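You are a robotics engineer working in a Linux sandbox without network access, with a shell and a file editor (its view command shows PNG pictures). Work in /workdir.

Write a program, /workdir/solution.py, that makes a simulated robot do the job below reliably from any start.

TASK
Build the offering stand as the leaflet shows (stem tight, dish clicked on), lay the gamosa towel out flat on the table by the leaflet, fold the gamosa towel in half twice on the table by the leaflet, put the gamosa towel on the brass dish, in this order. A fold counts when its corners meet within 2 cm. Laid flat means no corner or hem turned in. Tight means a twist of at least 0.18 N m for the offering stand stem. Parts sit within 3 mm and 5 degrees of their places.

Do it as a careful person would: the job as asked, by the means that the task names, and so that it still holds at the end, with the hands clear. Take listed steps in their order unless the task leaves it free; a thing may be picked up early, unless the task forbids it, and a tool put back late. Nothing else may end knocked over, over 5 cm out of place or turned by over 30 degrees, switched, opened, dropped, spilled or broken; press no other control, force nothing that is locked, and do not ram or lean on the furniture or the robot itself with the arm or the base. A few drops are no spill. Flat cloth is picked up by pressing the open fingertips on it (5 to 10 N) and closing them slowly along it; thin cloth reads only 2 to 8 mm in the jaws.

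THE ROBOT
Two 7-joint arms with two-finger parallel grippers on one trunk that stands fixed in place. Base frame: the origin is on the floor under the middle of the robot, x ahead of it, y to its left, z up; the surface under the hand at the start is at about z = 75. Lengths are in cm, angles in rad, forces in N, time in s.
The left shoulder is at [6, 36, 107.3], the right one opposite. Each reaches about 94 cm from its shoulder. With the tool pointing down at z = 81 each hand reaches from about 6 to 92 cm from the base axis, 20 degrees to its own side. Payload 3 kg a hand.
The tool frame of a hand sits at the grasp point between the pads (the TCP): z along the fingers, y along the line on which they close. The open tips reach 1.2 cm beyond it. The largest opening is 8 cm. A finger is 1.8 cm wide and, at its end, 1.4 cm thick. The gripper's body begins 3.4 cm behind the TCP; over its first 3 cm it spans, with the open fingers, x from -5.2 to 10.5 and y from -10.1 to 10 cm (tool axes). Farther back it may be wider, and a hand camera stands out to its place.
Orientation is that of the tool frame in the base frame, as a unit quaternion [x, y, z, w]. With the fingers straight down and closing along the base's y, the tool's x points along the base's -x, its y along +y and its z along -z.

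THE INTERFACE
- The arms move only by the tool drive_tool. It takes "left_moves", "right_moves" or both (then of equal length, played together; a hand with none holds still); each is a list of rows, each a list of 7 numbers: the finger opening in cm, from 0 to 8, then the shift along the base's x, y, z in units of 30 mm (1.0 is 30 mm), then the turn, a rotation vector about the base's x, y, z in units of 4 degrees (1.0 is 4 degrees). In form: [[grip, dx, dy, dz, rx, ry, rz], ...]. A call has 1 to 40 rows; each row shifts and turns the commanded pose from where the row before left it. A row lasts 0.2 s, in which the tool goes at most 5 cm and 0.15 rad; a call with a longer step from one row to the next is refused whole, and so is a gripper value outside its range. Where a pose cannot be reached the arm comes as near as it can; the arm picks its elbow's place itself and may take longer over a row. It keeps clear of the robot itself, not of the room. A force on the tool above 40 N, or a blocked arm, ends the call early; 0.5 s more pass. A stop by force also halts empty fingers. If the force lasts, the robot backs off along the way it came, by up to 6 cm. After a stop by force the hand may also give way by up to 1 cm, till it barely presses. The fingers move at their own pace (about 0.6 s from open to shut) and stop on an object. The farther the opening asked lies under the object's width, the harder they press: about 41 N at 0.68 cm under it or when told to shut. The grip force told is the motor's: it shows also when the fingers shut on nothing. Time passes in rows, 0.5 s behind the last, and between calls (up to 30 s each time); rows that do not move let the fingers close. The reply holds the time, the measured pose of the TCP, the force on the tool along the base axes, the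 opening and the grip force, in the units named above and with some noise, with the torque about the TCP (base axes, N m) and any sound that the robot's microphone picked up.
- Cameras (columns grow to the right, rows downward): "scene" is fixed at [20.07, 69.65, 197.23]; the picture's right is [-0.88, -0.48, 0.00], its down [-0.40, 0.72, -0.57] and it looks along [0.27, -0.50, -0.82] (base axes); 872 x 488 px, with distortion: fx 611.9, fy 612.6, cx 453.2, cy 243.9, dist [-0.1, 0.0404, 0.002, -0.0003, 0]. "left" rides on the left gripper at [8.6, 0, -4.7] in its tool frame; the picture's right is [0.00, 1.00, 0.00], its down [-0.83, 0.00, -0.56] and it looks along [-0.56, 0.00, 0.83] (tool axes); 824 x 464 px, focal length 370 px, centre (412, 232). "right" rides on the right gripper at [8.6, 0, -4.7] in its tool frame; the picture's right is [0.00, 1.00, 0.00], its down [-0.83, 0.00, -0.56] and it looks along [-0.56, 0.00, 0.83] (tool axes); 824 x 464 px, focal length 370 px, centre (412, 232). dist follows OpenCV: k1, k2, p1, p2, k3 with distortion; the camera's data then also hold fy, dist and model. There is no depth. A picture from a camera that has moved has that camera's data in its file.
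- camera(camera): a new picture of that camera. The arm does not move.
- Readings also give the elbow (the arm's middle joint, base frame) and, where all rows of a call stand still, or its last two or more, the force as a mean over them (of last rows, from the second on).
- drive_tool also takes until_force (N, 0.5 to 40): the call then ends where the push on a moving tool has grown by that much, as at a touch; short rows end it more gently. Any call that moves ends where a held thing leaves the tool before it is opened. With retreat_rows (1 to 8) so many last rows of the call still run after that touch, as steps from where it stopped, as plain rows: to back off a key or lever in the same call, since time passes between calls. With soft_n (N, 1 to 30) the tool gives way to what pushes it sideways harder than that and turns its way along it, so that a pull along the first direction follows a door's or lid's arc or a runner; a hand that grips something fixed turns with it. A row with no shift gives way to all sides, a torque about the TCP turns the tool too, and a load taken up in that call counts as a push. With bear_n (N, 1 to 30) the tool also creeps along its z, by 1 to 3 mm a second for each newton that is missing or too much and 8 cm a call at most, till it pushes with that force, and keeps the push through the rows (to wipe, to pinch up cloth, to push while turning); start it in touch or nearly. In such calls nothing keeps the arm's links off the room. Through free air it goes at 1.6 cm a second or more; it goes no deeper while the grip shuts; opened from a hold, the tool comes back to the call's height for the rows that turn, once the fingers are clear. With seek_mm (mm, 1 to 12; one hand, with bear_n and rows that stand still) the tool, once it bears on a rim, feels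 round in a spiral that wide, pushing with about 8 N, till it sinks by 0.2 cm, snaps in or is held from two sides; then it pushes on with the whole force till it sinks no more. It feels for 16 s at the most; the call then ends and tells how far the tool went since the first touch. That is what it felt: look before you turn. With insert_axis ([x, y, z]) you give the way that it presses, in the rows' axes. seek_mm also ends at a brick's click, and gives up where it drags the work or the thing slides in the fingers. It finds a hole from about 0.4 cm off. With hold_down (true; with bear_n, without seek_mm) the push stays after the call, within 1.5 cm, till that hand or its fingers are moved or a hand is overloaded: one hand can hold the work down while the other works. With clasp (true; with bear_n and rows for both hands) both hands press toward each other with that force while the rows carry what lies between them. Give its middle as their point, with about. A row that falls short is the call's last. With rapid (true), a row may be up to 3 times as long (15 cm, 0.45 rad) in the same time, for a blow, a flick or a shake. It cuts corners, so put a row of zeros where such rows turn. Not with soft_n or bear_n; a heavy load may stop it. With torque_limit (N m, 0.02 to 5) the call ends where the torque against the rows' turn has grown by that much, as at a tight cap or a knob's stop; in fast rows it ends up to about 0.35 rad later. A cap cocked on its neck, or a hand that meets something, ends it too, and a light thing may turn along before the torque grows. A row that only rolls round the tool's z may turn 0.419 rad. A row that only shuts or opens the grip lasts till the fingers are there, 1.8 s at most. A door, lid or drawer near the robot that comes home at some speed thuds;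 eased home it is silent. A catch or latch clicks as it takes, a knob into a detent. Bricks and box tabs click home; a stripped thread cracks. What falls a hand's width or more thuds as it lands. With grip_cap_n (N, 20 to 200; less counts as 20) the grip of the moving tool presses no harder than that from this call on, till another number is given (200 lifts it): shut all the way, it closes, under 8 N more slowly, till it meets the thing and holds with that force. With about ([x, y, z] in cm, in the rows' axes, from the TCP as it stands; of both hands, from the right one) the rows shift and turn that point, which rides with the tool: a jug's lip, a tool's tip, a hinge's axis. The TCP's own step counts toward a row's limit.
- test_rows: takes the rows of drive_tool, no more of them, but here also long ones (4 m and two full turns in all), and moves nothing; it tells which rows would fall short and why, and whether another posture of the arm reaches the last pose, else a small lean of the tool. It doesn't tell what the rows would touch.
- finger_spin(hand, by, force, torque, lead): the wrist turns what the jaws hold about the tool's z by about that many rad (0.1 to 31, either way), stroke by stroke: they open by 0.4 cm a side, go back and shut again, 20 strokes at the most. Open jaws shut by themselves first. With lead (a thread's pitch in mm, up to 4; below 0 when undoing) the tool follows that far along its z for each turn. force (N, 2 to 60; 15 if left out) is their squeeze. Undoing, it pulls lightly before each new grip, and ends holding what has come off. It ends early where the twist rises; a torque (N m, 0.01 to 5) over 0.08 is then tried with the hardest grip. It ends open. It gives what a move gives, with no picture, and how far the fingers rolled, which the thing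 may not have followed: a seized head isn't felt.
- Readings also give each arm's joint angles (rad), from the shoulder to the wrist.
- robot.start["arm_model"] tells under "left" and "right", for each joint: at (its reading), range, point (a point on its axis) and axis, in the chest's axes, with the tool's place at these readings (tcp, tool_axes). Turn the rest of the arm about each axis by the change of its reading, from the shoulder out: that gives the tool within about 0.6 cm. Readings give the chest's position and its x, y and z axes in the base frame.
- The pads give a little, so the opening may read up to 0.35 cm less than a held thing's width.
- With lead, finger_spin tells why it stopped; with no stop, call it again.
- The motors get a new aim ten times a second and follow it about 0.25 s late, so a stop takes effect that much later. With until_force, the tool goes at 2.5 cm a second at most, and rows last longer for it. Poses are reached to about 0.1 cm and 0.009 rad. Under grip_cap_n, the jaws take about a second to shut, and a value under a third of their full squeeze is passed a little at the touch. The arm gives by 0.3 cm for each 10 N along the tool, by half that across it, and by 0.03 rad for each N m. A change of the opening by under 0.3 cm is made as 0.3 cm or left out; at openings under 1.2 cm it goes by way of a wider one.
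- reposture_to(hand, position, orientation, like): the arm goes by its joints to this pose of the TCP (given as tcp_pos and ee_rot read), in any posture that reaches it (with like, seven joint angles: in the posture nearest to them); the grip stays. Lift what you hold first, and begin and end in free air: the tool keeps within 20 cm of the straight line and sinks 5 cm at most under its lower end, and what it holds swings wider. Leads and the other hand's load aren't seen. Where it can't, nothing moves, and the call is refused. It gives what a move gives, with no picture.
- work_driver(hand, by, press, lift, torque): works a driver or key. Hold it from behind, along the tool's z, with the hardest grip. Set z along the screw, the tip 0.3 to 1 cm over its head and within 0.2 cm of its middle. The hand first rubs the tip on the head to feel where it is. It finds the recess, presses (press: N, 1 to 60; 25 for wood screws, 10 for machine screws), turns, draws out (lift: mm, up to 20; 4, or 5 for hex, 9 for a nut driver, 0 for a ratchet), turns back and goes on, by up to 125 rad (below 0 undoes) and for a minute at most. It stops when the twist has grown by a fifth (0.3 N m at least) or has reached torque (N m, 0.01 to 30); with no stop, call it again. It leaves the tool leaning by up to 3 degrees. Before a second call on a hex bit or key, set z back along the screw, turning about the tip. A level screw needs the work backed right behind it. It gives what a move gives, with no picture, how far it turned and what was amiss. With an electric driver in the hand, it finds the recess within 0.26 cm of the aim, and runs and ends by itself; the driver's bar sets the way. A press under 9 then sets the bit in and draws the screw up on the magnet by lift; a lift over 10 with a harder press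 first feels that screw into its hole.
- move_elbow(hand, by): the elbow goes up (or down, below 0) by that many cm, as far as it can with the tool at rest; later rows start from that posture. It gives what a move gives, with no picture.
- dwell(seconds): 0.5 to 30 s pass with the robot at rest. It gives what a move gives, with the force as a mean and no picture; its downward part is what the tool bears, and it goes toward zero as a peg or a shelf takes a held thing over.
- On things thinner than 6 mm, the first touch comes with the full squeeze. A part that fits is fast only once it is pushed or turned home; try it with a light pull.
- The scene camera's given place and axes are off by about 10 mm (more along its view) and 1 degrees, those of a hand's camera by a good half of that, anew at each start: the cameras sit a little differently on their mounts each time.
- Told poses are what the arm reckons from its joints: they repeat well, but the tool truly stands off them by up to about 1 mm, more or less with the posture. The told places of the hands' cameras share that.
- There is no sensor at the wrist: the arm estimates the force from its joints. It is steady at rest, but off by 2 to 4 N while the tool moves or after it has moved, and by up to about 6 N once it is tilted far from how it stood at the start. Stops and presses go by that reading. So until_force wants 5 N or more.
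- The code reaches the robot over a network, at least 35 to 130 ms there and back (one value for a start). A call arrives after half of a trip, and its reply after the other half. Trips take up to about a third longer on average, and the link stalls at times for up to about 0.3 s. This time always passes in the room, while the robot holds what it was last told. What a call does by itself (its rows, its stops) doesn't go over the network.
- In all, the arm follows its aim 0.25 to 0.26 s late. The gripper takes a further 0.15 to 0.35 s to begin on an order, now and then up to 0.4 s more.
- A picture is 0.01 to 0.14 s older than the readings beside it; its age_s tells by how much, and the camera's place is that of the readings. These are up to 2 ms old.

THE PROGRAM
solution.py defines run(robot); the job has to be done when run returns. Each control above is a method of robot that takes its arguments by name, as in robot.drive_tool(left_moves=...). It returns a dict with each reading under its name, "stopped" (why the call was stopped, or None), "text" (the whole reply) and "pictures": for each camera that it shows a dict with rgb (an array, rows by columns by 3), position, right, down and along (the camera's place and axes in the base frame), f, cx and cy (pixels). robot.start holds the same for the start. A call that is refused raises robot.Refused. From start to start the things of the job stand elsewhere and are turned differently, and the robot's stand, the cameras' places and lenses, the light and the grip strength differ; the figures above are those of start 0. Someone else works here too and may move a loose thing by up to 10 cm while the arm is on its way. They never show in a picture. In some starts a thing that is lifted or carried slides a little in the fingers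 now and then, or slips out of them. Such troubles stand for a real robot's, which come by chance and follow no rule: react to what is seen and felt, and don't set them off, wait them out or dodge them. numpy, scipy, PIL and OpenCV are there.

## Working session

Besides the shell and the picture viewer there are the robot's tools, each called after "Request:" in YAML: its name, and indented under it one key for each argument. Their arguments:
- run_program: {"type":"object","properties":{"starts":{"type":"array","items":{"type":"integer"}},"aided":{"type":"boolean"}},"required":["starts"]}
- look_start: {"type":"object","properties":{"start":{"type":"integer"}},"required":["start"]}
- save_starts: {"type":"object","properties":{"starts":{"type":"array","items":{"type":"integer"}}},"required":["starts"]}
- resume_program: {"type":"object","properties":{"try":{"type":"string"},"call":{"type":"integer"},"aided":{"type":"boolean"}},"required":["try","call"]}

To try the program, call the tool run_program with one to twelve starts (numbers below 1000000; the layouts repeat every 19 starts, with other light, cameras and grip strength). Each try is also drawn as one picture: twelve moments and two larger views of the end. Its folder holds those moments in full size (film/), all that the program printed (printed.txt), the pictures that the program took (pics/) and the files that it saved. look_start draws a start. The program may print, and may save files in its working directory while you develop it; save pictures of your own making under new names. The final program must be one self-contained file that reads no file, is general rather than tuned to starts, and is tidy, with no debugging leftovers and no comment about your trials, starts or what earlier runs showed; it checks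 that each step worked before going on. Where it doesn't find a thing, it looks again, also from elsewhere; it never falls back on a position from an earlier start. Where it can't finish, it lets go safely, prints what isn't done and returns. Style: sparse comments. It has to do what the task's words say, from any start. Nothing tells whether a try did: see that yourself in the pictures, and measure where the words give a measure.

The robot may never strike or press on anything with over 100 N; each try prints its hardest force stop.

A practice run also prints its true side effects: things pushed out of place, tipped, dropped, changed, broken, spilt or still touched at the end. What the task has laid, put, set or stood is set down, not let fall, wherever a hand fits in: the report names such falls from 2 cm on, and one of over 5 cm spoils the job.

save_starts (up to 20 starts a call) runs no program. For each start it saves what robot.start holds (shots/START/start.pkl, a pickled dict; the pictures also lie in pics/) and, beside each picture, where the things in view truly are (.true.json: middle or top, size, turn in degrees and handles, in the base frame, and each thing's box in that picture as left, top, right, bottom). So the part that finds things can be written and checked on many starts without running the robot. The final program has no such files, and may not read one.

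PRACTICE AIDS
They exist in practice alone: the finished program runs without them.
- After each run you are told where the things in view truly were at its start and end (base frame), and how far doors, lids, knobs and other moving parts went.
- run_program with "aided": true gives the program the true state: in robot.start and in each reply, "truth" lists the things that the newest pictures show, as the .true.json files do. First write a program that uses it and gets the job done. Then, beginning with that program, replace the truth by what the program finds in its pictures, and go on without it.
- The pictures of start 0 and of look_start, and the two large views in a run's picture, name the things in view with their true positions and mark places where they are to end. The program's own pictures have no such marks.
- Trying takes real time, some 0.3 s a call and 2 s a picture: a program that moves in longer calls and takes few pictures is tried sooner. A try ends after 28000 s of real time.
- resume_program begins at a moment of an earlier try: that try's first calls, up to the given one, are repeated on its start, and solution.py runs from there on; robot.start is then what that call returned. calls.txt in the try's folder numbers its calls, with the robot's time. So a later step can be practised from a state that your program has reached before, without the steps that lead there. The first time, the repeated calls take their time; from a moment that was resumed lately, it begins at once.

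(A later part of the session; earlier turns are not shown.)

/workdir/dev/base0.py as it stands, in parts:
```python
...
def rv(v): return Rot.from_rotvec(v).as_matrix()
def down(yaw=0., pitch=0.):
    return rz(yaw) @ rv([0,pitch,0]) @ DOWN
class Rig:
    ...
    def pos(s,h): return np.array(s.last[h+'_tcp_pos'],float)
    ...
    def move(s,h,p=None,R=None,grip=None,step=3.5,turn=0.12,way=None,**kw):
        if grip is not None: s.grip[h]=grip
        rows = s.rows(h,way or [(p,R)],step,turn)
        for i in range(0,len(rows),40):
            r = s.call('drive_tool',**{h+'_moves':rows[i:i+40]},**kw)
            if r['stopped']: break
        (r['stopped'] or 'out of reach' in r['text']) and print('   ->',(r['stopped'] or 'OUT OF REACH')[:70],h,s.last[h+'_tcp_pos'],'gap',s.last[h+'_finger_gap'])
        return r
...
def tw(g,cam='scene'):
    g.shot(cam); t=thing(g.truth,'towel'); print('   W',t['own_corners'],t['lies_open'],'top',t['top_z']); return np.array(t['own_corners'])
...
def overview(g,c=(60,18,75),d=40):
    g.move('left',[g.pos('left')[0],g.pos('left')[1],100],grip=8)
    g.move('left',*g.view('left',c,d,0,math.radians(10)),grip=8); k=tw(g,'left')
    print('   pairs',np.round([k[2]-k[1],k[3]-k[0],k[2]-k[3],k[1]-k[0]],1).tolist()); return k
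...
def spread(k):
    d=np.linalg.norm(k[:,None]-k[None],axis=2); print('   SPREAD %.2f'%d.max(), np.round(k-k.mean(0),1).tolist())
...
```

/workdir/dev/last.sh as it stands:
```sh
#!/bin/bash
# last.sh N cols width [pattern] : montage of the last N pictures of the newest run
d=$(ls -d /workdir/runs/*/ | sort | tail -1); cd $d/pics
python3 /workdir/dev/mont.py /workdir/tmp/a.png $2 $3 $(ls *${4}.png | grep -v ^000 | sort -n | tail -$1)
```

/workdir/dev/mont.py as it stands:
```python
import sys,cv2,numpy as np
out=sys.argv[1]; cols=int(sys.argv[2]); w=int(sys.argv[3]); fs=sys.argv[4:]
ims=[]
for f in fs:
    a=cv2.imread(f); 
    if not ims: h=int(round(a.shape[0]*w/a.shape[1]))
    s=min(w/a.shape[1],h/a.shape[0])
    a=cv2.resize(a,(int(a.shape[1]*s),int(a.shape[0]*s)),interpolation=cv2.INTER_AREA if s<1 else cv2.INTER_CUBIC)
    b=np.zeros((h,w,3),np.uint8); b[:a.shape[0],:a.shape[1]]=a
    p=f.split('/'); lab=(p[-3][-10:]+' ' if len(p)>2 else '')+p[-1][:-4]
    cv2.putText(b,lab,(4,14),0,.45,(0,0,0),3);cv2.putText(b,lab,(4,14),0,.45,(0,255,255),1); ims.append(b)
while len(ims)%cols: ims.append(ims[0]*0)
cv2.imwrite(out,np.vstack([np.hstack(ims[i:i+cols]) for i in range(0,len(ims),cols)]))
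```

View /workdir/tmp/a.png

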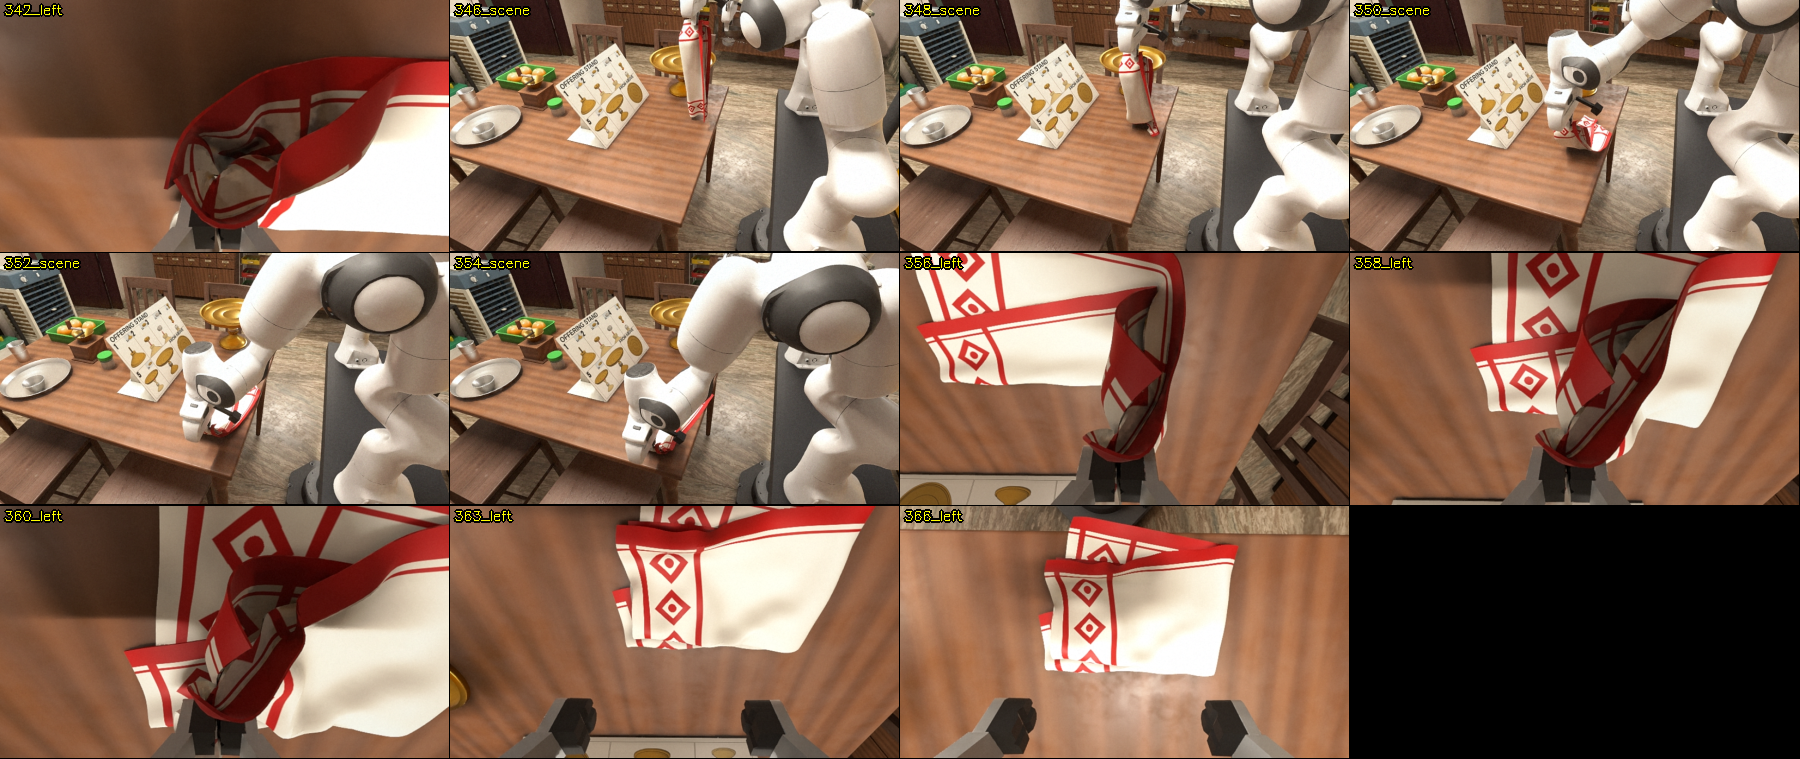

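```bash
cd /workdir/dev
sed -n 272,296p ../runs/043_start2/calls.txt | tr '\n' ';'
cat > e36.py <<'E'
def run(robot):
    g = Rig(robot); g.truth=robot.start; g.grip['left']=0
    rad=math.radians; h='left'; k=tw(g,h)
    R=rv([rad(38),0,0])@down(0); print(R[:,2])
    b=(k[0,:2]+k[3,:2])/2+[6,2.8]
    g.move(h,way=[([b[0],b[1]+1,83],R),([*b,80.3],R)],step=1); tw(g,h)
    g.move(h,grip=3); tw(g,h)
    g.move(h,g.pos(h)+[0,-3,0],step=.7); tw(g,h)
    g.move(h,g.pos(h)+[0,0,4],down(0)); spread(tw(g,h))
    spread(overview(g,(54,6,75),25))
E
cat base0.py e36.py > ../solution.py
```

```text
272 408.0 s drive_tool;273 408.1 s camera;274 410.4 s drive_tool;275 413.1 s drive_tool;276 414.8 s drive_tool;277 415.9 s drive_tool;278 417.2 s drive_tool;279 419.4 s drive_tool;280 420.9 s drive_tool;281 421.9 s drive_tool;282 422.0 s camera;283 426.4 s drive_tool;284 426.4 s camera;285 429.3 s drive_tool;286 429.4 s camera;287 431.1 s drive_tool;288 431.2 s camera;289 433.0 s drive_tool;290 433.1 s camera;291 434.4 s drive_tool;292 434.5 s camera;293 435.7 s drive_tool;294 437.1 s drive_tool;295 437.2 s camera;
```

Request:
resume_program:
  try: "043_start2"
  call: 286
  aided: true

```text
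start 2: the program ran to its end; ended at 441 s after 12 calls; force stops 0; side effects: none; picture: runs/046_start2/film.png
truly, at the start (base frame, cm): offering stand foot middle [65.0, -30.5, 80.3], turned -90.0 degrees; petal ring middle [48.4, -17.5, 75.6], turned 8.0 degrees; silver collar middle [50.0, -28.1, 76.0], turned 5.0 degrees; offering stand stem middle [49.0, -37.4, 77.4], turned -170.0 degrees; brass dish middle [64.0, -4.0, 76.7], turned -90.0 degrees; gamosa towel middle [57.5, 26.8, 76.9], its own corners [[51.3, 30.7, 76.1], [51.1, 17.8, 78.3], [60.0, 12.0, 76.1], [63.4, 31.8, 75.1]], 28% lying open; table by the leaflet top [64.5, 0.0, 75.0], turned -90.0 degrees; brass dish top [64.0, -4.0, 76.5], turned -90.0 degrees; offering stand leaflet middle [90.0, 0.0, 88.3], turned -90.0 degrees
truly, at the end (base frame, cm): offering stand foot middle [65.5, -31.8, 80.3], turned -92.0 degrees; silver collar middle [65.5, -31.8, 83.6], turned 2.0 degrees; brass dish middle [65.5, -31.8, 91.8], turned -85.0 degrees; gamosa towel middle [53.8, 4.2, 75.4], its own corners [[47.6, -3.9, 75.2], [48.7, -6.8, 75.5], [47.7, -7.5, 75.1], [47.9, -4.1, 75.2]], 29% lying open; table by the leaflet top [64.5, 0.0, 75.0], turned -90.0 degrees; brass dish top [65.5, -31.8, 91.5], turned -85.0 degrees; offering stand leaflet middle [90.0, 0.0, 88.3], turned -90.0 degrees
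   W [[47.6, -3.9, 75.5], [49.4, 5.8, 86.3], [47.6, 5.3, 88.1], [48.3, -3.9, 75.5]] 0.25 top 89.2
[ 0.          0.61566148 -0.78801075]
   W [[47.6, -3.9, 75.2], [48.8, 0.8, 78.9], [47.4, -0.1, 80.0], [48.0, -4.0, 75.3]] 0.24 top 82.2
   W [[47.6, -3.9, 75.1], [48.4, -1.6, 79.4], [47.3, -4.2, 79.7], [47.9, -4.1, 75.2]] 0.24 top 81.8
   W [[47.6, -3.9, 75.1], [48.5, -5.1, 78.4], [47.5, -6.5, 77.4], [47.9, -4.1, 75.2]] 0.25 top 82.2
   W [[47.6, -3.9, 75.2], [48.7, -6.8, 75.5], [47.7, -7.5, 75.1], [47.9, -4.1, 75.2]] 0.29 top 77.3
   SPREAD 3.60 [[-0.4, 1.7, -0.0], [0.7, -1.2, 0.2], [-0.3, -1.9, -0.2], [-0.1, 1.5, -0.0]]
   W [[47.6, -3.9, 75.2], [48.7, -6.8, 75.5], [47.7, -7.5, 75.1], [47.9, -4.1, 75.2]] 0.29 top 77.3
   pairs [[-1.0, -0.7, -0.4], [0.3, -0.2, 0.0], [-0.2, -3.4, -0.1], [1.1, -2.9, 0.3]]
   SPREAD 3.60 [[-0.4, 1.7, -0.0], [0.7, -1.2, 0.2], [-0.3, -1.9, -0.2], [-0.1, 1.5, -0.0]]
```

```bash
cd /workdir/dev; bash last.sh 6 3 550
```

```text
(no output)
```

View /workdir/tmp/a.png

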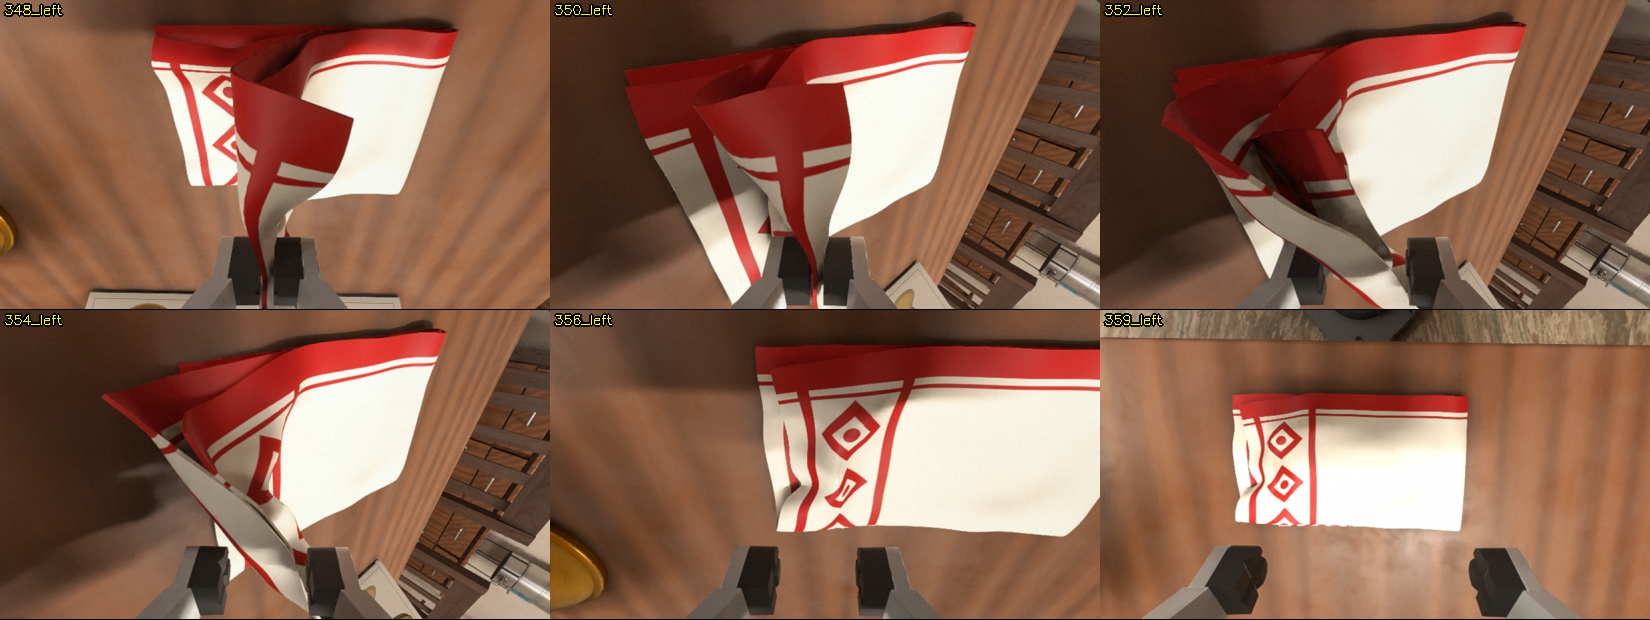

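```bash
cd /workdir/dev
mkdir -p src; cat > src/a_motion.py <<'E'
"""Builds the offering stand, lays the gamosa flat, folds it twice and puts it on the dish."""
import itertools
import math

import cv2
import numpy as np
from scipy.optimize import least_squares, minimize
from scipy.spatial.transform import Rotation

TABLE = 75.0
TIP = 1.23
UP = np.array([0.0, 0.0, 1.0])
DOWN = np.diag([-1.0, 1.0, -1.0])
CAMERA_AT = np.array([8.6, 0.0, -4.7])
CAMERA_LEAN = math.radians(34.2)
rad = math.radians


class Trouble(Exception):
    """A step did not work out and may be tried again."""


class Slipped(Trouble):
    pass


class Stuck(Exception):
    """The job cannot go on."""


def unit(v):
    v = np.asarray(v, float)
    return v / np.linalg.norm(v)


def norm(v):
    return float(np.linalg.norm(v))


def at(xy, z):
    return np.array([xy[0], xy[1], z], float)


def heading(angle):
    return np.array([math.cos(angle), math.sin(angle)])


def angle_of(v):
    return math.atan2(v[1], v[0])


def left_of(v):
    return np.array([-v[1], v[0]])


def wrap(angle, near=0.0):
    return near + (angle - near + math.pi) % math.tau - math.pi


def turned(vector):
    return Rotation.from_rotvec(vector).as_matrix()


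class Pose:
    """A TCP place, a yaw about the vertical and a lean: the level vector (rad) that the fingers point toward."""

    def __init__(self, pos, yaw, lean=(0.0, 0.0)):
        self.pos, self.yaw, self.lean = np.array(pos, float), float(yaw), np.array(lean, float)

    @classmethod
    def of(cls, pos, rot, near):
        level = rot[:2, 2]
        lean = level / max(norm(level), 1e-9) * math.acos(np.clip(-rot[2, 2], -1, 1))
        rest = cls(pos, 0, lean).rot.T @ rot
        return cls(pos, wrap(-math.atan2(rest[1, 0], rest[0, 0]), near), lean)

    @property
    def rot(self):
        return turned([self.lean[1], -self.lean[0], 0]) @ turned(UP * self.yaw) @ DOWN

    def moved(self, shift):
        return Pose(self.pos + shift, self.yaw, self.lean)

    def to(self, pos):
        return Pose(pos, self.yaw, self.lean)

    def toward(self, other, part):
        return Pose(*(a + (b - a) * part for a, b in
                      ((self.pos, other.pos), (self.yaw, other.yaw), (self.lean, other.lean))))


def viewpoint(eye, yaw, tilt):
    """The pose that puts the hand camera at eye, looking tilt away from straight down toward yaw."""
    pose = Pose(eye, yaw, heading(yaw) * (tilt - CAMERA_LEAN))
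    return pose.moved(-pose.rot @ CAMERA_AT)


def looking_at(target, distance, yaw, tilt):
    return viewpoint(target - distance * at(heading(yaw) * math.sin(tilt), -math.cos(tilt)), yaw, tilt)


class Hand:
    def __init__(self, rig, name):
        self.rig, self.name = rig, name
        self.side = 1 if name == 'left' else -1
        self.shoulder = np.array([6.0, 36.0 * self.side, 107.3])
        self.grip = 8.0
        self.mount = np.zeros(6)

    def reading(self, key):
        return self.rig.state[f'{self.name}_{key}']

    @property
    def pos(self):
        return np.array(self.reading('tcp_pos'), float)

    @property
    def rot(self):
        return Rotation.from_quat(self.reading('ee_rot')).as_matrix()

    @property
    def pose(self):
        near = self.bearing(self.pos) - self.side * 0 - self.reading('joint angles')[6]
        return Pose.of(self.pos, self.rot, near)

    @property
    def gap(self):
        return self.reading('finger_gap')

    @property
    def force(self):
        return np.array(self.reading('force'), float)

    def bearing(self, pos):
        return angle_of(pos[:2] - self.shoulder[:2])

    def move(self, *way, **options):
        return self.rig.move({self: way}, **options)

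    def look(self):
        return View(self.rig.call('camera', camera=self.name)['pictures'][self.name], self)


class Rig:
    def __init__(self, robot):
        self.robot, self.state = robot, robot.start
        self.left, self.right = self.hands = Hand(self, 'left'), Hand(self, 'right')

    def call(self, control, **arguments):
        reply = getattr(self.robot, control)(**arguments)
        if 'left_tcp_pos' in reply:
            self.state = reply
        return reply

    def rows(self, ways, step, turn):
        rows = {hand: [] for hand in ways}
        now = {hand: hand.pose for hand in ways}
        for goals in zip(*ways.values()):
            legs = list(zip(ways, goals))
            count = max(1, *(math.ceil(max(norm(goal.pos - now[hand].pos) / step,
                                           (abs(goal.yaw - now[hand].yaw) + norm(goal.lean - now[hand].lean)) / turn))
                             for hand, goal in legs))
            for hand, goal in legs:
                poses = [now[hand].toward(goal, i / count) for i in range(count + 1)]
                for a, b in zip(poses, poses[1:]):
                    spin = Rotation.from_matrix(b.rot @ a.rot.T).as_rotvec(degrees=True)
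                    rows[hand].append([float(v) for v in (hand.grip, *(b.pos - a.pos) / 3, *spin / 4)])
                now[hand] = goal
        return rows

    def move(self, ways, step=4.0, turn=0.14, **options):
        rows = self.rows(ways, step, turn)
        for first in range(0, len(next(iter(rows.values()))), 40):
            reply = self.call('drive_tool', **{f'{hand.name}_moves': rows[hand][first:first + 40] for hand in rows}, **options)
            if reply['stopped'] or 'out of reach' in reply['text']:
                print('STOP', reply['stopped'], 'out of reach' in reply['text'])
                break
        return reply


class View:
    def __init__(self, picture, hand):
        self.picture = picture
E
cat > src/x_survey.py <<'E'
import pickle
def run(robot):
    rig = Rig(robot); out=[]
    print({k:v for k,v in robot.start['pictures']['left'].items() if k!='rgb'}, robot.start['left_tcp_pos'], robot.start['right_tcp_pos'])
    for h in rig.hands: h.__class__.pose=property(lambda s: Pose.of(s.pos,s.rot,getattr(s,'yw',0.)))
    for x,y,z,yaw,tilt in ((42,22,115,35,30),(32,22,125,0,20),(52,22,122,0,8),(48,42,118,-50,30),(62,38,120,-95,20)):
        ways={h:[viewpoint(np.array([x,y*h.side,z]),rad(yaw)*h.side,rad(tilt))] for h in rig.hands}
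        r=rig.move(ways)
        for h in rig.hands:
            h.yw=ways[h][0].yaw
            print(h.name,np.round(h.pos-ways[h][0].pos,1),'yaw %.2f bear %.2f'%(h.pose.yaw,h.bearing(h.pos)),h.reading('joint angles'))
            q=robot.camera(camera=h.name); out.append(dict(hand=h.name,pic=q['pictures'][h.name],truth=q.get('truth'),pos=h.pos,rot=h.rot))
    pickle.dump(out,open('survey.pkl','wb'))
E
cat src/a_motion.py src/x_survey.py > ../solution.py
```

```text
(no output)
```

Request:
run_program:
  starts: [0,9,11,13]
  aided: true

```text
start 0: the program ran to its end; ended at 12 s after 15 calls; force stops 0; side effects: none; picture: runs/047_start0/film.png
truly, at the start (base frame, cm): offering stand foot middle [77.1, -29.2, 80.3], turned -91.0 degrees; petal ring middle [59.9, -17.0, 75.6], turned -21.0 degrees; silver collar middle [61.4, -27.8, 76.0], turned -9.0 degrees; offering stand stem middle [60.2, -37.5, 77.4], turned -160.0 degrees; brass dish middle [74.0, -4.0, 76.7], turned -90.0 degrees; gamosa towel middle [67.5, 26.8, 76.9], its own corners [[61.2, 30.7, 76.1], [61.1, 17.8, 78.3], [70.0, 12.1, 76.1], [73.4, 31.9, 75.1]], 28% lying open; table by the leaflet top [74.5, 0.0, 75.0], turned -90.0 degrees; brass dish top [74.0, -4.0, 76.5], turned -90.0 degrees
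truly, at the end (base frame, cm): offering stand foot middle [77.1, -29.2, 80.3], turned -91.0 degrees; petal ring middle [59.9, -17.0, 75.6], turned -21.0 degrees; silver collar middle [61.4, -27.8, 76.0], turned -9.0 degrees; offering stand stem middle [60.2, -37.5, 77.4], turned -160.0 degrees; brass dish middle [74.0, -4.0, 76.7], turned -90.0 degrees; gamosa towel middle [67.5, 26.8, 76.9], its own corners [[61.2, 30.7, 76.1], [61.1, 17.8, 78.3], [70.0, 12.1, 76.1], [73.4, 31.9, 75.1]], 28% lying open; table by the leaflet top [74.5, 0.0, 75.0], turned -90.0 degrees; brass dish top [74.0, -4.0, 76.5], turned -90.0 degrees
{'position': array([ 38.36,  22.25, 113.65]), 'right': array([ 0.0043,  1.    , -0.0022]), 'down': array([ 0.8251, -0.0022,  0.565 ]), 'along': array([ 0.565 , -0.0042, -0.8251]), 'f': 370.4, 'cx': 412.0, 'cy': 232.0, 'age_s': 0.049} [47.0, 22.23, 108.87] [61.42, -29.75, 109.51]
left [ 0.1 -0.  -0.1] yaw 0.61 bear -0.21 [0.038, -0.325, 0.141, 2.337, 0.108, 1.18, 0.738]
right [-0.  -0.  -0.1] yaw -0.61 bear 0.21 [0.082, -0.325, 0.101, 2.34, 0.093, 1.18, 0.754]
left [0.  0.  0.1] yaw -0.00 bear -0.40 [0.194, -0.48, 0.127, 2.222, 0.124, 1.63, 0.293]
right [-0.   0.1  0.1] yaw 0.00 bear 0.40 [0.237, -0.48, 0.093, 2.224, 0.117, 1.627, 0.304]
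left [-0.1 -0.1  0. ] yaw 0.00 bear -0.27 [0.147, 0.225, 0.086, 1.555, 0.091, 1.81, 0.239]
right [-0.  0.  0.] yaw 0.00 bear 0.27 [0.187, 0.227, 0.044, 1.553, 0.091, 1.808, 0.232]
left [ 0.1  0.  -0.1] yaw -0.87 bear -0.01 [0.049, -0.229, -0.021, 2.171, -0.059, 1.25, -0.822]
right [ 0.  0. -0.] yaw 0.87 bear 0.01 [0.089, -0.23, -0.058, 2.169, -0.07, 1.253, -0.813]
left [ 0.  -0.1 -0. ] yaw -1.66 bear -0.09 [0.136, -0.002, 0.038, 1.916, -0.262, 1.258, -1.401]
right [ 0. -0. -0.] yaw 1.66 bear 0.09 [0.173, -0.002, -0.002, 1.918, -0.262, 1.255, -1.405]

start 9: the program ran to its end; ended at 11 s after 15 calls; force stops 0; side effects: none; picture: runs/047_start9/film.png
truly, at the start (base frame, cm): offering stand foot middle [50.0, -35.5, 80.3], turned -90.0 degrees; petal ring middle [35.0, -22.3, 75.6], turned 8.0 degrees; silver collar middle [35.6, -31.8, 76.0], turned -3.0 degrees; offering stand stem middle [31.3, -43.0, 77.4], turned -171.0 degrees; brass dish middle [49.0, -9.0, 76.7], turned -90.0 degrees; gamosa towel middle [42.5, 21.8, 76.9], its own corners [[36.2, 25.7, 76.1], [36.1, 12.8, 78.3], [45.0, 7.1, 76.1], [48.4, 26.8, 75.1]], 28% lying open; table by the leaflet top [49.5, -5.0, 75.0], turned -90.0 degrees; brass dish top [49.0, -9.0, 76.5], turned -90.0 degrees; offering stand leaflet middle [75.0, -5.0, 88.3], turned -90.0 degrees
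truly, at the end (base frame, cm): offering stand foot middle [50.0, -35.5, 80.3], turned -90.0 degrees; petal ring middle [35.0, -22.3, 75.6], turned 8.0 degrees; silver collar middle [35.6, -31.8, 76.0], turned -3.0 degrees; offering stand stem middle [31.3, -43.0, 77.4], turned -171.0 degrees; brass dish middle [49.0, -9.0, 76.7], turned -90.0 degrees; gamosa towel middle [42.5, 21.8, 76.9], its own corners [[36.2, 25.7, 76.1], [36.1, 12.8, 78.3], [45.0, 7.1, 76.1], [48.4, 26.8, 75.1]], 28% lying open; table by the leaflet top [49.5, -5.0, 75.0], turned -90.0 degrees; brass dish top [49.0, -9.0, 76.5], turned -90.0 degrees; offering stand leaflet middle [75.0, -5.0, 88.3], turned -90.0 degrees
{'position': array([ 49.9 ,  17.02, 109.03]), 'right': array([0.0016, 1.    , 0.0013]), 'down': array([ 0.8268, -0.0021,  0.5625]), 'along': array([ 5.625e-01,  2.000e-04, -8.268e-01]), 'f': 370.4, 'cx': 412.0, 'cy': 232.0, 'age_s': 0.12} [58.5, 16.95, 104.22] [53.14, -43.49, 103.74]
left [-0.  -0.1 -0.1] yaw 0.61 bear -0.22 [0.136, -0.328, 0.054, 2.346, 0.075, 1.171, 0.768]
right [-0. -0. -0.] yaw -0.62 bear 0.21 [-0.075, -0.335, 0.248, 2.337, 0.138, 1.187, 0.721]
left [0.1 0.  0. ] yaw -0.00 bear -0.40 [0.286, -0.473, 0.052, 2.222, 0.098, 1.628, 0.321]
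right [-0.  -0.1 -0. ] yaw 0.01 bear 0.40 [0.093, -0.49, 0.204, 2.227, 0.161, 1.634, 0.239]
left [ 0.   0.1 -0. ] yaw 0.00 bear -0.26 [0.227, 0.23, -0.007, 1.55, 0.106, 1.813, 0.222]
right [ 0.   0.1 -0. ] yaw -0.01 bear 0.27 [0.056, 0.236, 0.188, 1.546, 0.075, 1.812, 0.257]
left [-0. -0. -0.] yaw -0.87 bear -0.01 [0.138, -0.234, -0.101, 2.175, -0.082, 1.253, -0.806]
right [-0. -0.  0.] yaw 0.87 bear 0.01 [-0.047, -0.237, 0.068, 2.178, -0.04, 1.246, -0.843]
left [-0.  -0.   0.1] yaw -1.65 bear -0.09 [0.22, -0.005, -0.049, 1.916, -0.255, 1.258, -1.4]
right [-0. -0.  0.] yaw 1.66 bear 0.09 [0.042, -0.005, 0.127, 1.92, -0.258, 1.255, -1.401]

start 11: the program ran to its end; ended at 13 s after 15 calls; force stops 0; side effects: none; picture: runs/047_start11/film.png
truly, at the start (base frame, cm): offering stand foot middle [48.1, -34.0, 80.3], turned -132.0 degrees; petal ring middle [44.9, -13.0, 75.6], turned -67.0 degrees; silver collar middle [35.5, -19.0, 76.0], turned -58.0 degrees; offering stand stem middle [29.0, -25.5, 77.4], turned 154.0 degrees; brass dish middle [63.6, -12.7, 76.7], turned -135.0 degrees; gamosa towel middle [80.8, 13.6, 76.9], its own corners [[79.2, 20.8, 76.1], [70.0, 11.8, 78.3], [72.1, 1.5, 76.1], [88.5, 13.0, 75.1]], 28% lying open; table by the leaflet top [66.8, -10.3, 75.0], turned -135.0 degrees; brass dish top [63.6, -12.7, 76.5], turned -135.0 degrees; offering stand leaflet middle [84.8, -28.3, 88.3], turned -135.0 degrees
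truly, at the end (base frame, cm): offering stand foot middle [48.1, -34.0, 80.3], turned -132.0 degrees; petal ring middle [44.9, -13.0, 75.6], turned -67.0 degrees; silver collar middle [35.5, -19.0, 76.0], turned -58.0 degrees; offering stand stem middle [29.0, -25.5, 77.4], turned 154.0 degrees; brass dish middle [63.6, -12.7, 76.7], turned -135.0 degrees; gamosa towel middle [80.8, 13.6, 76.9], its own corners [[79.2, 20.8, 76.1], [70.0, 11.8, 78.3], [72.1, 1.5, 76.1], [88.5, 13.0, 75.1]], 28% lying open; table by the leaflet top [66.8, -10.3, 75.0], turned -135.0 degrees; brass dish top [63.6, -12.7, 76.5], turned -135.0 degrees; offering stand leaflet middle [84.8, -28.3, 88.3], turned -135.0 degrees
{'position': array([ 50.82,  10.35, 114.46]), 'right': array([ 0.0016,  1.    , -0.0017]), 'down': array([ 8.271e-01, -4.000e-04,  5.620e-01]), 'along': array([ 0.562 , -0.0023, -0.8271]), 'f': 370.4, 'cx': 412.0, 'cy': 232.0, 'age_s': 0.022} [59.44, 10.25, 109.66] [57.25, -32.02, 103.11]
left [-0.1 -0.1 -0. ] yaw 0.61 bear -0.22 [0.215, -0.326, -0.017, 2.344, 0.051, 1.173, 0.789]
right [-0.  -0.  -0.1] yaw -0.61 bear 0.21 [0.054, -0.326, 0.126, 2.34, 0.103, 1.178, 0.747]
left [-0.  0.  0.] yaw -0.00 bear -0.40 [0.361, -0.473, -0.009, 2.224, 0.08, 1.627, 0.347]
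right [-0.  0.  0.] yaw 0.01 bear 0.40 [0.211, -0.475, 0.113, 2.22, 0.122, 1.634, 0.293]
left [ 0.  -0.   0.1] yaw 0.00 bear -0.27 [0.295, 0.225, -0.084, 1.553, 0.119, 1.806, 0.215]
right [0.  0.  0.1] yaw -0.00 bear 0.26 [0.161, 0.223, 0.068, 1.555, 0.093, 1.803, 0.236]
left [ 0.1  0.1 -0.1] yaw -0.87 bear -0.01 [0.209, -0.236, -0.168, 2.175, -0.103, 1.25, -0.789]
right [ 0.1 -0.1 -0.2] yaw 0.87 bear 0.01 [0.066, -0.229, -0.035, 2.173, -0.073, 1.25, -0.813]
left [ 0.  -0.1 -0. ] yaw -1.66 bear -0.09 [0.29, -0.002, -0.117, 1.916, -0.26, 1.258, -1.403]
right [-0.  0.  0.] yaw 1.66 bear 0.09 [0.152, -0.003, 0.017, 1.916, -0.255, 1.258, -1.407]

start 13: the program ran to its end; ended at 13 s after 15 calls; force stops 0; side effects: none; picture: runs/047_start13/film.png
truly, at the start (base frame, cm): offering stand foot middle [61.3, -19.3, 80.3], turned -89.0 degrees; petal ring middle [42.3, -7.1, 75.6], turned 2.0 degrees; silver collar middle [42.7, -18.5, 76.0], turned -10.0 degrees; offering stand stem middle [44.0, -27.7, 77.4], turned -175.0 degrees; brass dish middle [59.0, 6.0, 76.7], turned -90.0 degrees; gamosa towel middle [52.5, 36.8, 76.9], its own corners [[46.2, 40.7, 76.1], [46.1, 27.8, 78.3], [54.9, 22.1, 76.1], [58.3, 41.9, 75.1]], 28% lying open; table by the leaflet top [59.5, 10.0, 75.0], turned -90.0 degrees; brass dish top [59.0, 6.0, 76.5], turned -90.0 degrees
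truly, at the end (base frame, cm): offering stand foot middle [61.3, -19.3, 80.3], turned -89.0 degrees; petal ring middle [42.3, -7.1, 75.6], turned 2.0 degrees; silver collar middle [42.7, -18.5, 76.0], turned -10.0 degrees; offering stand stem middle [44.0, -27.7, 77.4], turned -175.0 degrees; brass dish middle [59.0, 6.0, 76.7], turned -90.0 degrees; gamosa towel middle [52.5, 36.8, 76.9], its own corners [[46.2, 40.7, 76.1], [46.1, 27.8, 78.3], [54.9, 22.1, 76.1], [58.3, 41.9, 75.1]], 28% lying open; table by the leaflet top [59.5, 10.0, 75.0], turned -90.0 degrees; brass dish top [59.0, 6.0, 76.5], turned -90.0 degrees; offering stand leaflet middle [85.0, 10.0, 88.3], turned -90.0 degrees
{'position': array([ 43.93,  33.71, 111.14]), 'right': array([-0.0024,  1.    , -0.0013]), 'down': array([0.8268, 0.0027, 0.5624]), 'along': array([ 5.624e-01,  3.000e-04, -8.268e-01]), 'f': 370.4, 'cx': 412.0, 'cy': 232.0, 'age_s': 0.045} [52.47, 33.66, 106.34] [60.46, -19.23, 110.59]
left [ 0.  -0.  -0.1] yaw 0.62 bear -0.21 [0.017, -0.326, 0.164, 2.339, 0.11, 1.18, 0.742]
right [-0. -0.  0.] yaw -0.61 bear 0.21 [0.147, -0.326, 0.044, 2.342, 0.072, 1.176, 0.77]
left [-0.1  0.   0. ] yaw -0.01 bear -0.40 [0.176, -0.48, 0.14, 2.224, 0.136, 1.635, 0.279]
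right [ 0.  -0.1 -0. ] yaw 0.01 bear 0.40 [0.297, -0.476, 0.042, 2.227, 0.099, 1.623, 0.319]
left [-0.1  0.   0.1] yaw 0.00 bear -0.27 [0.133, 0.222, 0.103, 1.559, 0.087, 1.805, 0.241]
right [-0.2  0.   0.2] yaw -0.01 bear 0.27 [0.237, 0.22, -0.016, 1.559, 0.105, 1.808, 0.23]
left [ 0.2  0.  -0.2] yaw -0.87 bear -0.01 [0.033, -0.225, -0.005, 2.169, -0.059, 1.248, -0.822]
right [ 0.1  0.  -0.2] yaw 0.88 bear 0.01 [0.148, -0.232, -0.108, 2.175, -0.089, 1.244, -0.803]
left [-0.  -0.1  0.1] yaw -1.66 bear -0.09 [0.12, -0.002, 0.054, 1.911, -0.262, 1.265, -1.403]
right [-0.1  0.  -0. ] yaw 1.65 bear 0.09 [0.229, -0.003, -0.058, 1.918, -0.257, 1.258, -1.4]
```

```bash
cd /workdir; ls runs | tail -4; ls runs/047*
```

```text
047_start0
047_start11
047_start13
047_start9
runs/047_start0:
calls.txt
film
film.png
pics
printed.txt
solution.py
survey.pkl

runs/047_start11:
calls.txt
film
film.png
pics
printed.txt
solution.py
survey.pkl

runs/047_start13:
calls.txt
film
film.png
pics
printed.txt
solution.py
survey.pkl

runs/047_start9:
calls.txt
film
film.png
pics
printed.txt
solution.py
survey.pkl
```

```bash
cd /workdir; python3 dev/mont.py tmp/a.png 5 380 $(for s in 0 9 11; do ls runs/047_start$s/pics/*_left.png | grep -v /000 | sort; ls runs/047_start$s/pics/*_right.png | grep -v /000| sort; done)
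```

```text
(no output)
```

View /workdir/tmp/a.png

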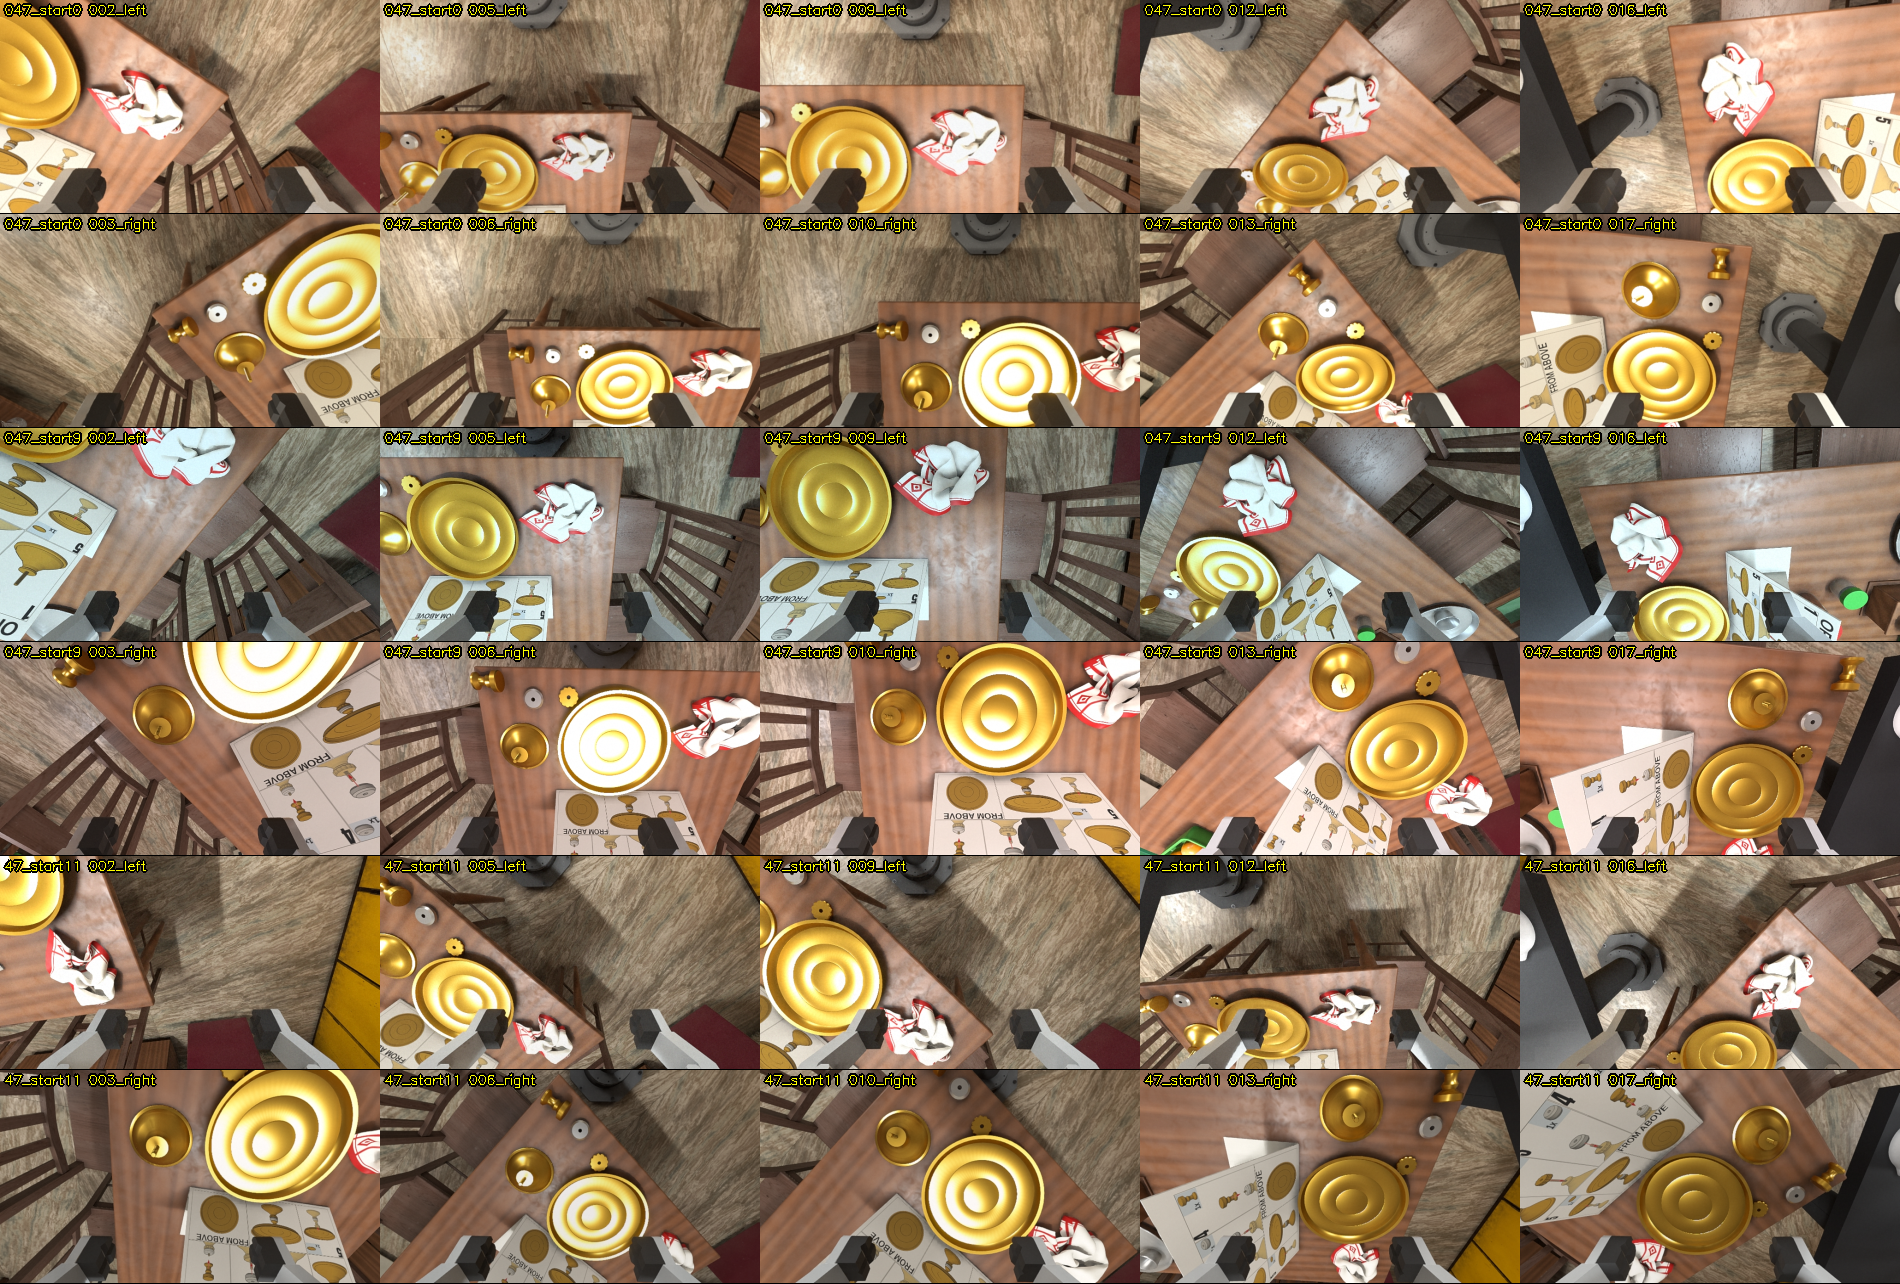

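```bash
cd /workdir/dev; python3 - <<'E'
s=open('src/a_motion.py').read()
s=s[:s.index('\n\nclass View:')]
s=s.replace("near = self.bearing(self.pos) - self.side * 0 - self.reading('joint angles')[6]","near = self.bearing(self.pos) + self.side * self.reading('joint angles')[6]")
s=s.replace("['pictures'][self.name], self)","['pictures'][self.name], self.mount)")
open('src/a_motion.py','w').write(s)
E
cat > src/b_view.py <<'E'


class View:
    """A hand camera's picture, with its pose corrected for how the camera sits on its mount."""

    def __init__(self, picture, mount):
        self.rgb = np.ascontiguousarray(picture['rgb'], np.uint8)
        self.told_eye = np.array(picture['position'], float)
        self.told_axes = np.array([picture[key] for key in ('right', 'down', 'along')], float).T
        self.focal, self.centre = picture['f'], np.array([picture['cx'], picture['cy']]) - 0.5
        self.remount(mount)

    def remount(self, mount):
        self.eye = self.told_eye + self.told_axes @ mount[:3]
        self.axes = self.told_axes @ turned(mount[3:])

    def pixels(self, points):
        local = (np.asarray(points, float) - self.eye) @ self.axes
        return local[..., :2] / np.maximum(local[..., 2:], 1e-3) * self.focal + self.centre

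    def rays(self, pixels):
        flat = (np.asarray(pixels, float) - self.centre) / self.focal
        rays = np.concatenate([flat, np.ones_like(flat[..., :1])], -1) @ self.axes.T
        return rays / np.linalg.norm(rays, axis=-1, keepdims=True)

    def clear(self, pixels):
        """Whether pixels lie in the picture and off the band that the fingers travel in."""
        u, v = pixels[..., 0], pixels[..., 1]
        height, width = self.rgb.shape[:2]
        return (u > 2) & (u < width - 3) & (v > 2) & (v < height - 3) & ((v < 335) | (abs(u - self.centre[0]) > 330))

    def sample(self, points, image=None):
        pixels = self.pixels(points).astype(np.float32)
        grid = pixels.reshape(len(pixels), -1, 2)
        values = cv2.remap(self.rgb if image is None else image, grid, None, cv2.INTER_LINEAR, borderMode=cv2.BORDER_REPLICATE)
        return values.reshape(pixels.shape[:-1] + values.shape[2:]), self.clear(pixels)


def find_mount(views):
    """The camera's offset on its mount that makes the sight lines of matching features meet."""
    sift = cv2.SIFT_create(2500, contrastThreshold=0.02)
    features = []
    for view in views:
        rows, columns = np.indices(view.rgb.shape[:2])
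        mask = view.clear(np.stack([columns, rows], -1)).astype(np.uint8)
        points, looks = sift.detectAndCompute(cv2.cvtColor(view.rgb, cv2.COLOR_RGB2GRAY), mask)
        features.append((np.array([point.pt for point in points]) - 0.25, looks))
    pairs = []
    for i, j in itertools.combinations(range(len(views)), 2):
        found = cv2.BFMatcher().knnMatch(features[i][1], features[j][1], k=2)
        good = [(best.queryIdx, best.trainIdx) for best, second in found if best.distance < 0.8 * second.distance]
        if good:
            first, second = np.array(good).T
            pairs.append((views[i], views[j], features[i][0][first], features[j][0][second]))

    def misses(mount):
        for view in views:
            view.remount(mount)
        out = []
        for a, b, pixels_a, pixels_b in pairs:
            base, ray_a, ray_b = unit(b.eye - a.eye), a.rays(pixels_a), b.rays(pixels_b)
            plane_a, plane_b = np.cross(base, ray_a), np.cross(base, ray_b)
            out.append((plane_a * ray_b).sum(1) * a.focal / np.sqrt((plane_a ** 2 + plane_b ** 2).sum(1)))
        return np.concatenate(out)

    mount, usual = np.zeros(6), np.array([0.6] * 3 + [0.01] * 3)
    for gate, noise in ((15, 3.0), (4, 1.0), (1.5, 0.4)):
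        keep = abs(misses(mount)) < gate
        mount = least_squares(lambda m: np.append(misses(m)[keep], m / usual * noise), mount,
                              loss='cauchy', f_scale=noise, x_scale=usual).x
    return mount, int((abs(misses(mount)) < 1).sum())
E
cat > t_ba.py <<'E'
import pickle,sys,time,glob
exec(open('src/a_motion.py').read()+open('src/b_view.py').read())
np.set_printoptions(precision=2,suppress=True,linewidth=200)
for d in sys.argv[1:]:
    S=pickle.load(open(d+'/survey.pkl','rb'))
    for h in ('left','right'):
        V=[View(s['pic'],np.zeros(6)) for s in S if s['hand']==h]
        t=time.time(); m,n=find_mount(V); t=time.time()-t
        subs=[find_mount(V[:i]+V[i+1:])[0] for i in range(5)]
        print(d[-10:],h,m[:3],np.degrees(m[3:]),n,'%.1fs'%t,'jack',np.std(subs,0)[:3]*2,np.degrees(np.std(subs,0)[3:])*2)
E
python3 t_ba.py ../runs/047*
```

```text
047_start0 left [0.21 0.6  0.89] [0.42 0.15 0.35] 2911 1.1s jack [0.14 0.25 0.47] [0.13 0.14 0.34]
047_start0 right [-0.26 -0.19  0.2 ] [ 0.7  -0.19 -0.2 ] 2725 1.1s jack [0.14 0.16 0.38] [0.09 0.05 0.2 ]
47_start11 left [ 0.07  0.45 -1.4 ] [ 0.32 -0.19  0.08] 2980 1.0s jack [0.08 0.16 0.16] [0.06 0.04 0.1 ]
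47_start11 right [ 0.62  0.07 -0.16] [ 0.51 -0.21 -0.2 ] 938 1.0s jack [0.14 0.15 0.18] [0.08 0.14 0.13]
47_start13 left [ 0.1  -0.3   0.54] [ 0.17 -0.2  -0.13] 1040 1.0s jack [0.06 0.2  0.25] [0.16 0.06 0.25]
47_start13 right [-0.3  -0.29  0.62] [ 0.26 -0.32  0.05] 1740 1.1s jack [0.15 0.21 0.13] [0.1  0.07 0.03]
047_start9 left [ 0.71  0.09 -1.5 ] [ 0.36 -0.35 -0.02] 814 1.0s jack [0.05 0.29 0.79] [0.31 0.1  0.37]
047_start9 right [ 0.14 -0.44  0.05] [-0.59  0.01 -0.37] 470 0.9s jack [0.38 0.4  0.29] [0.16 0.28 0.23]
```

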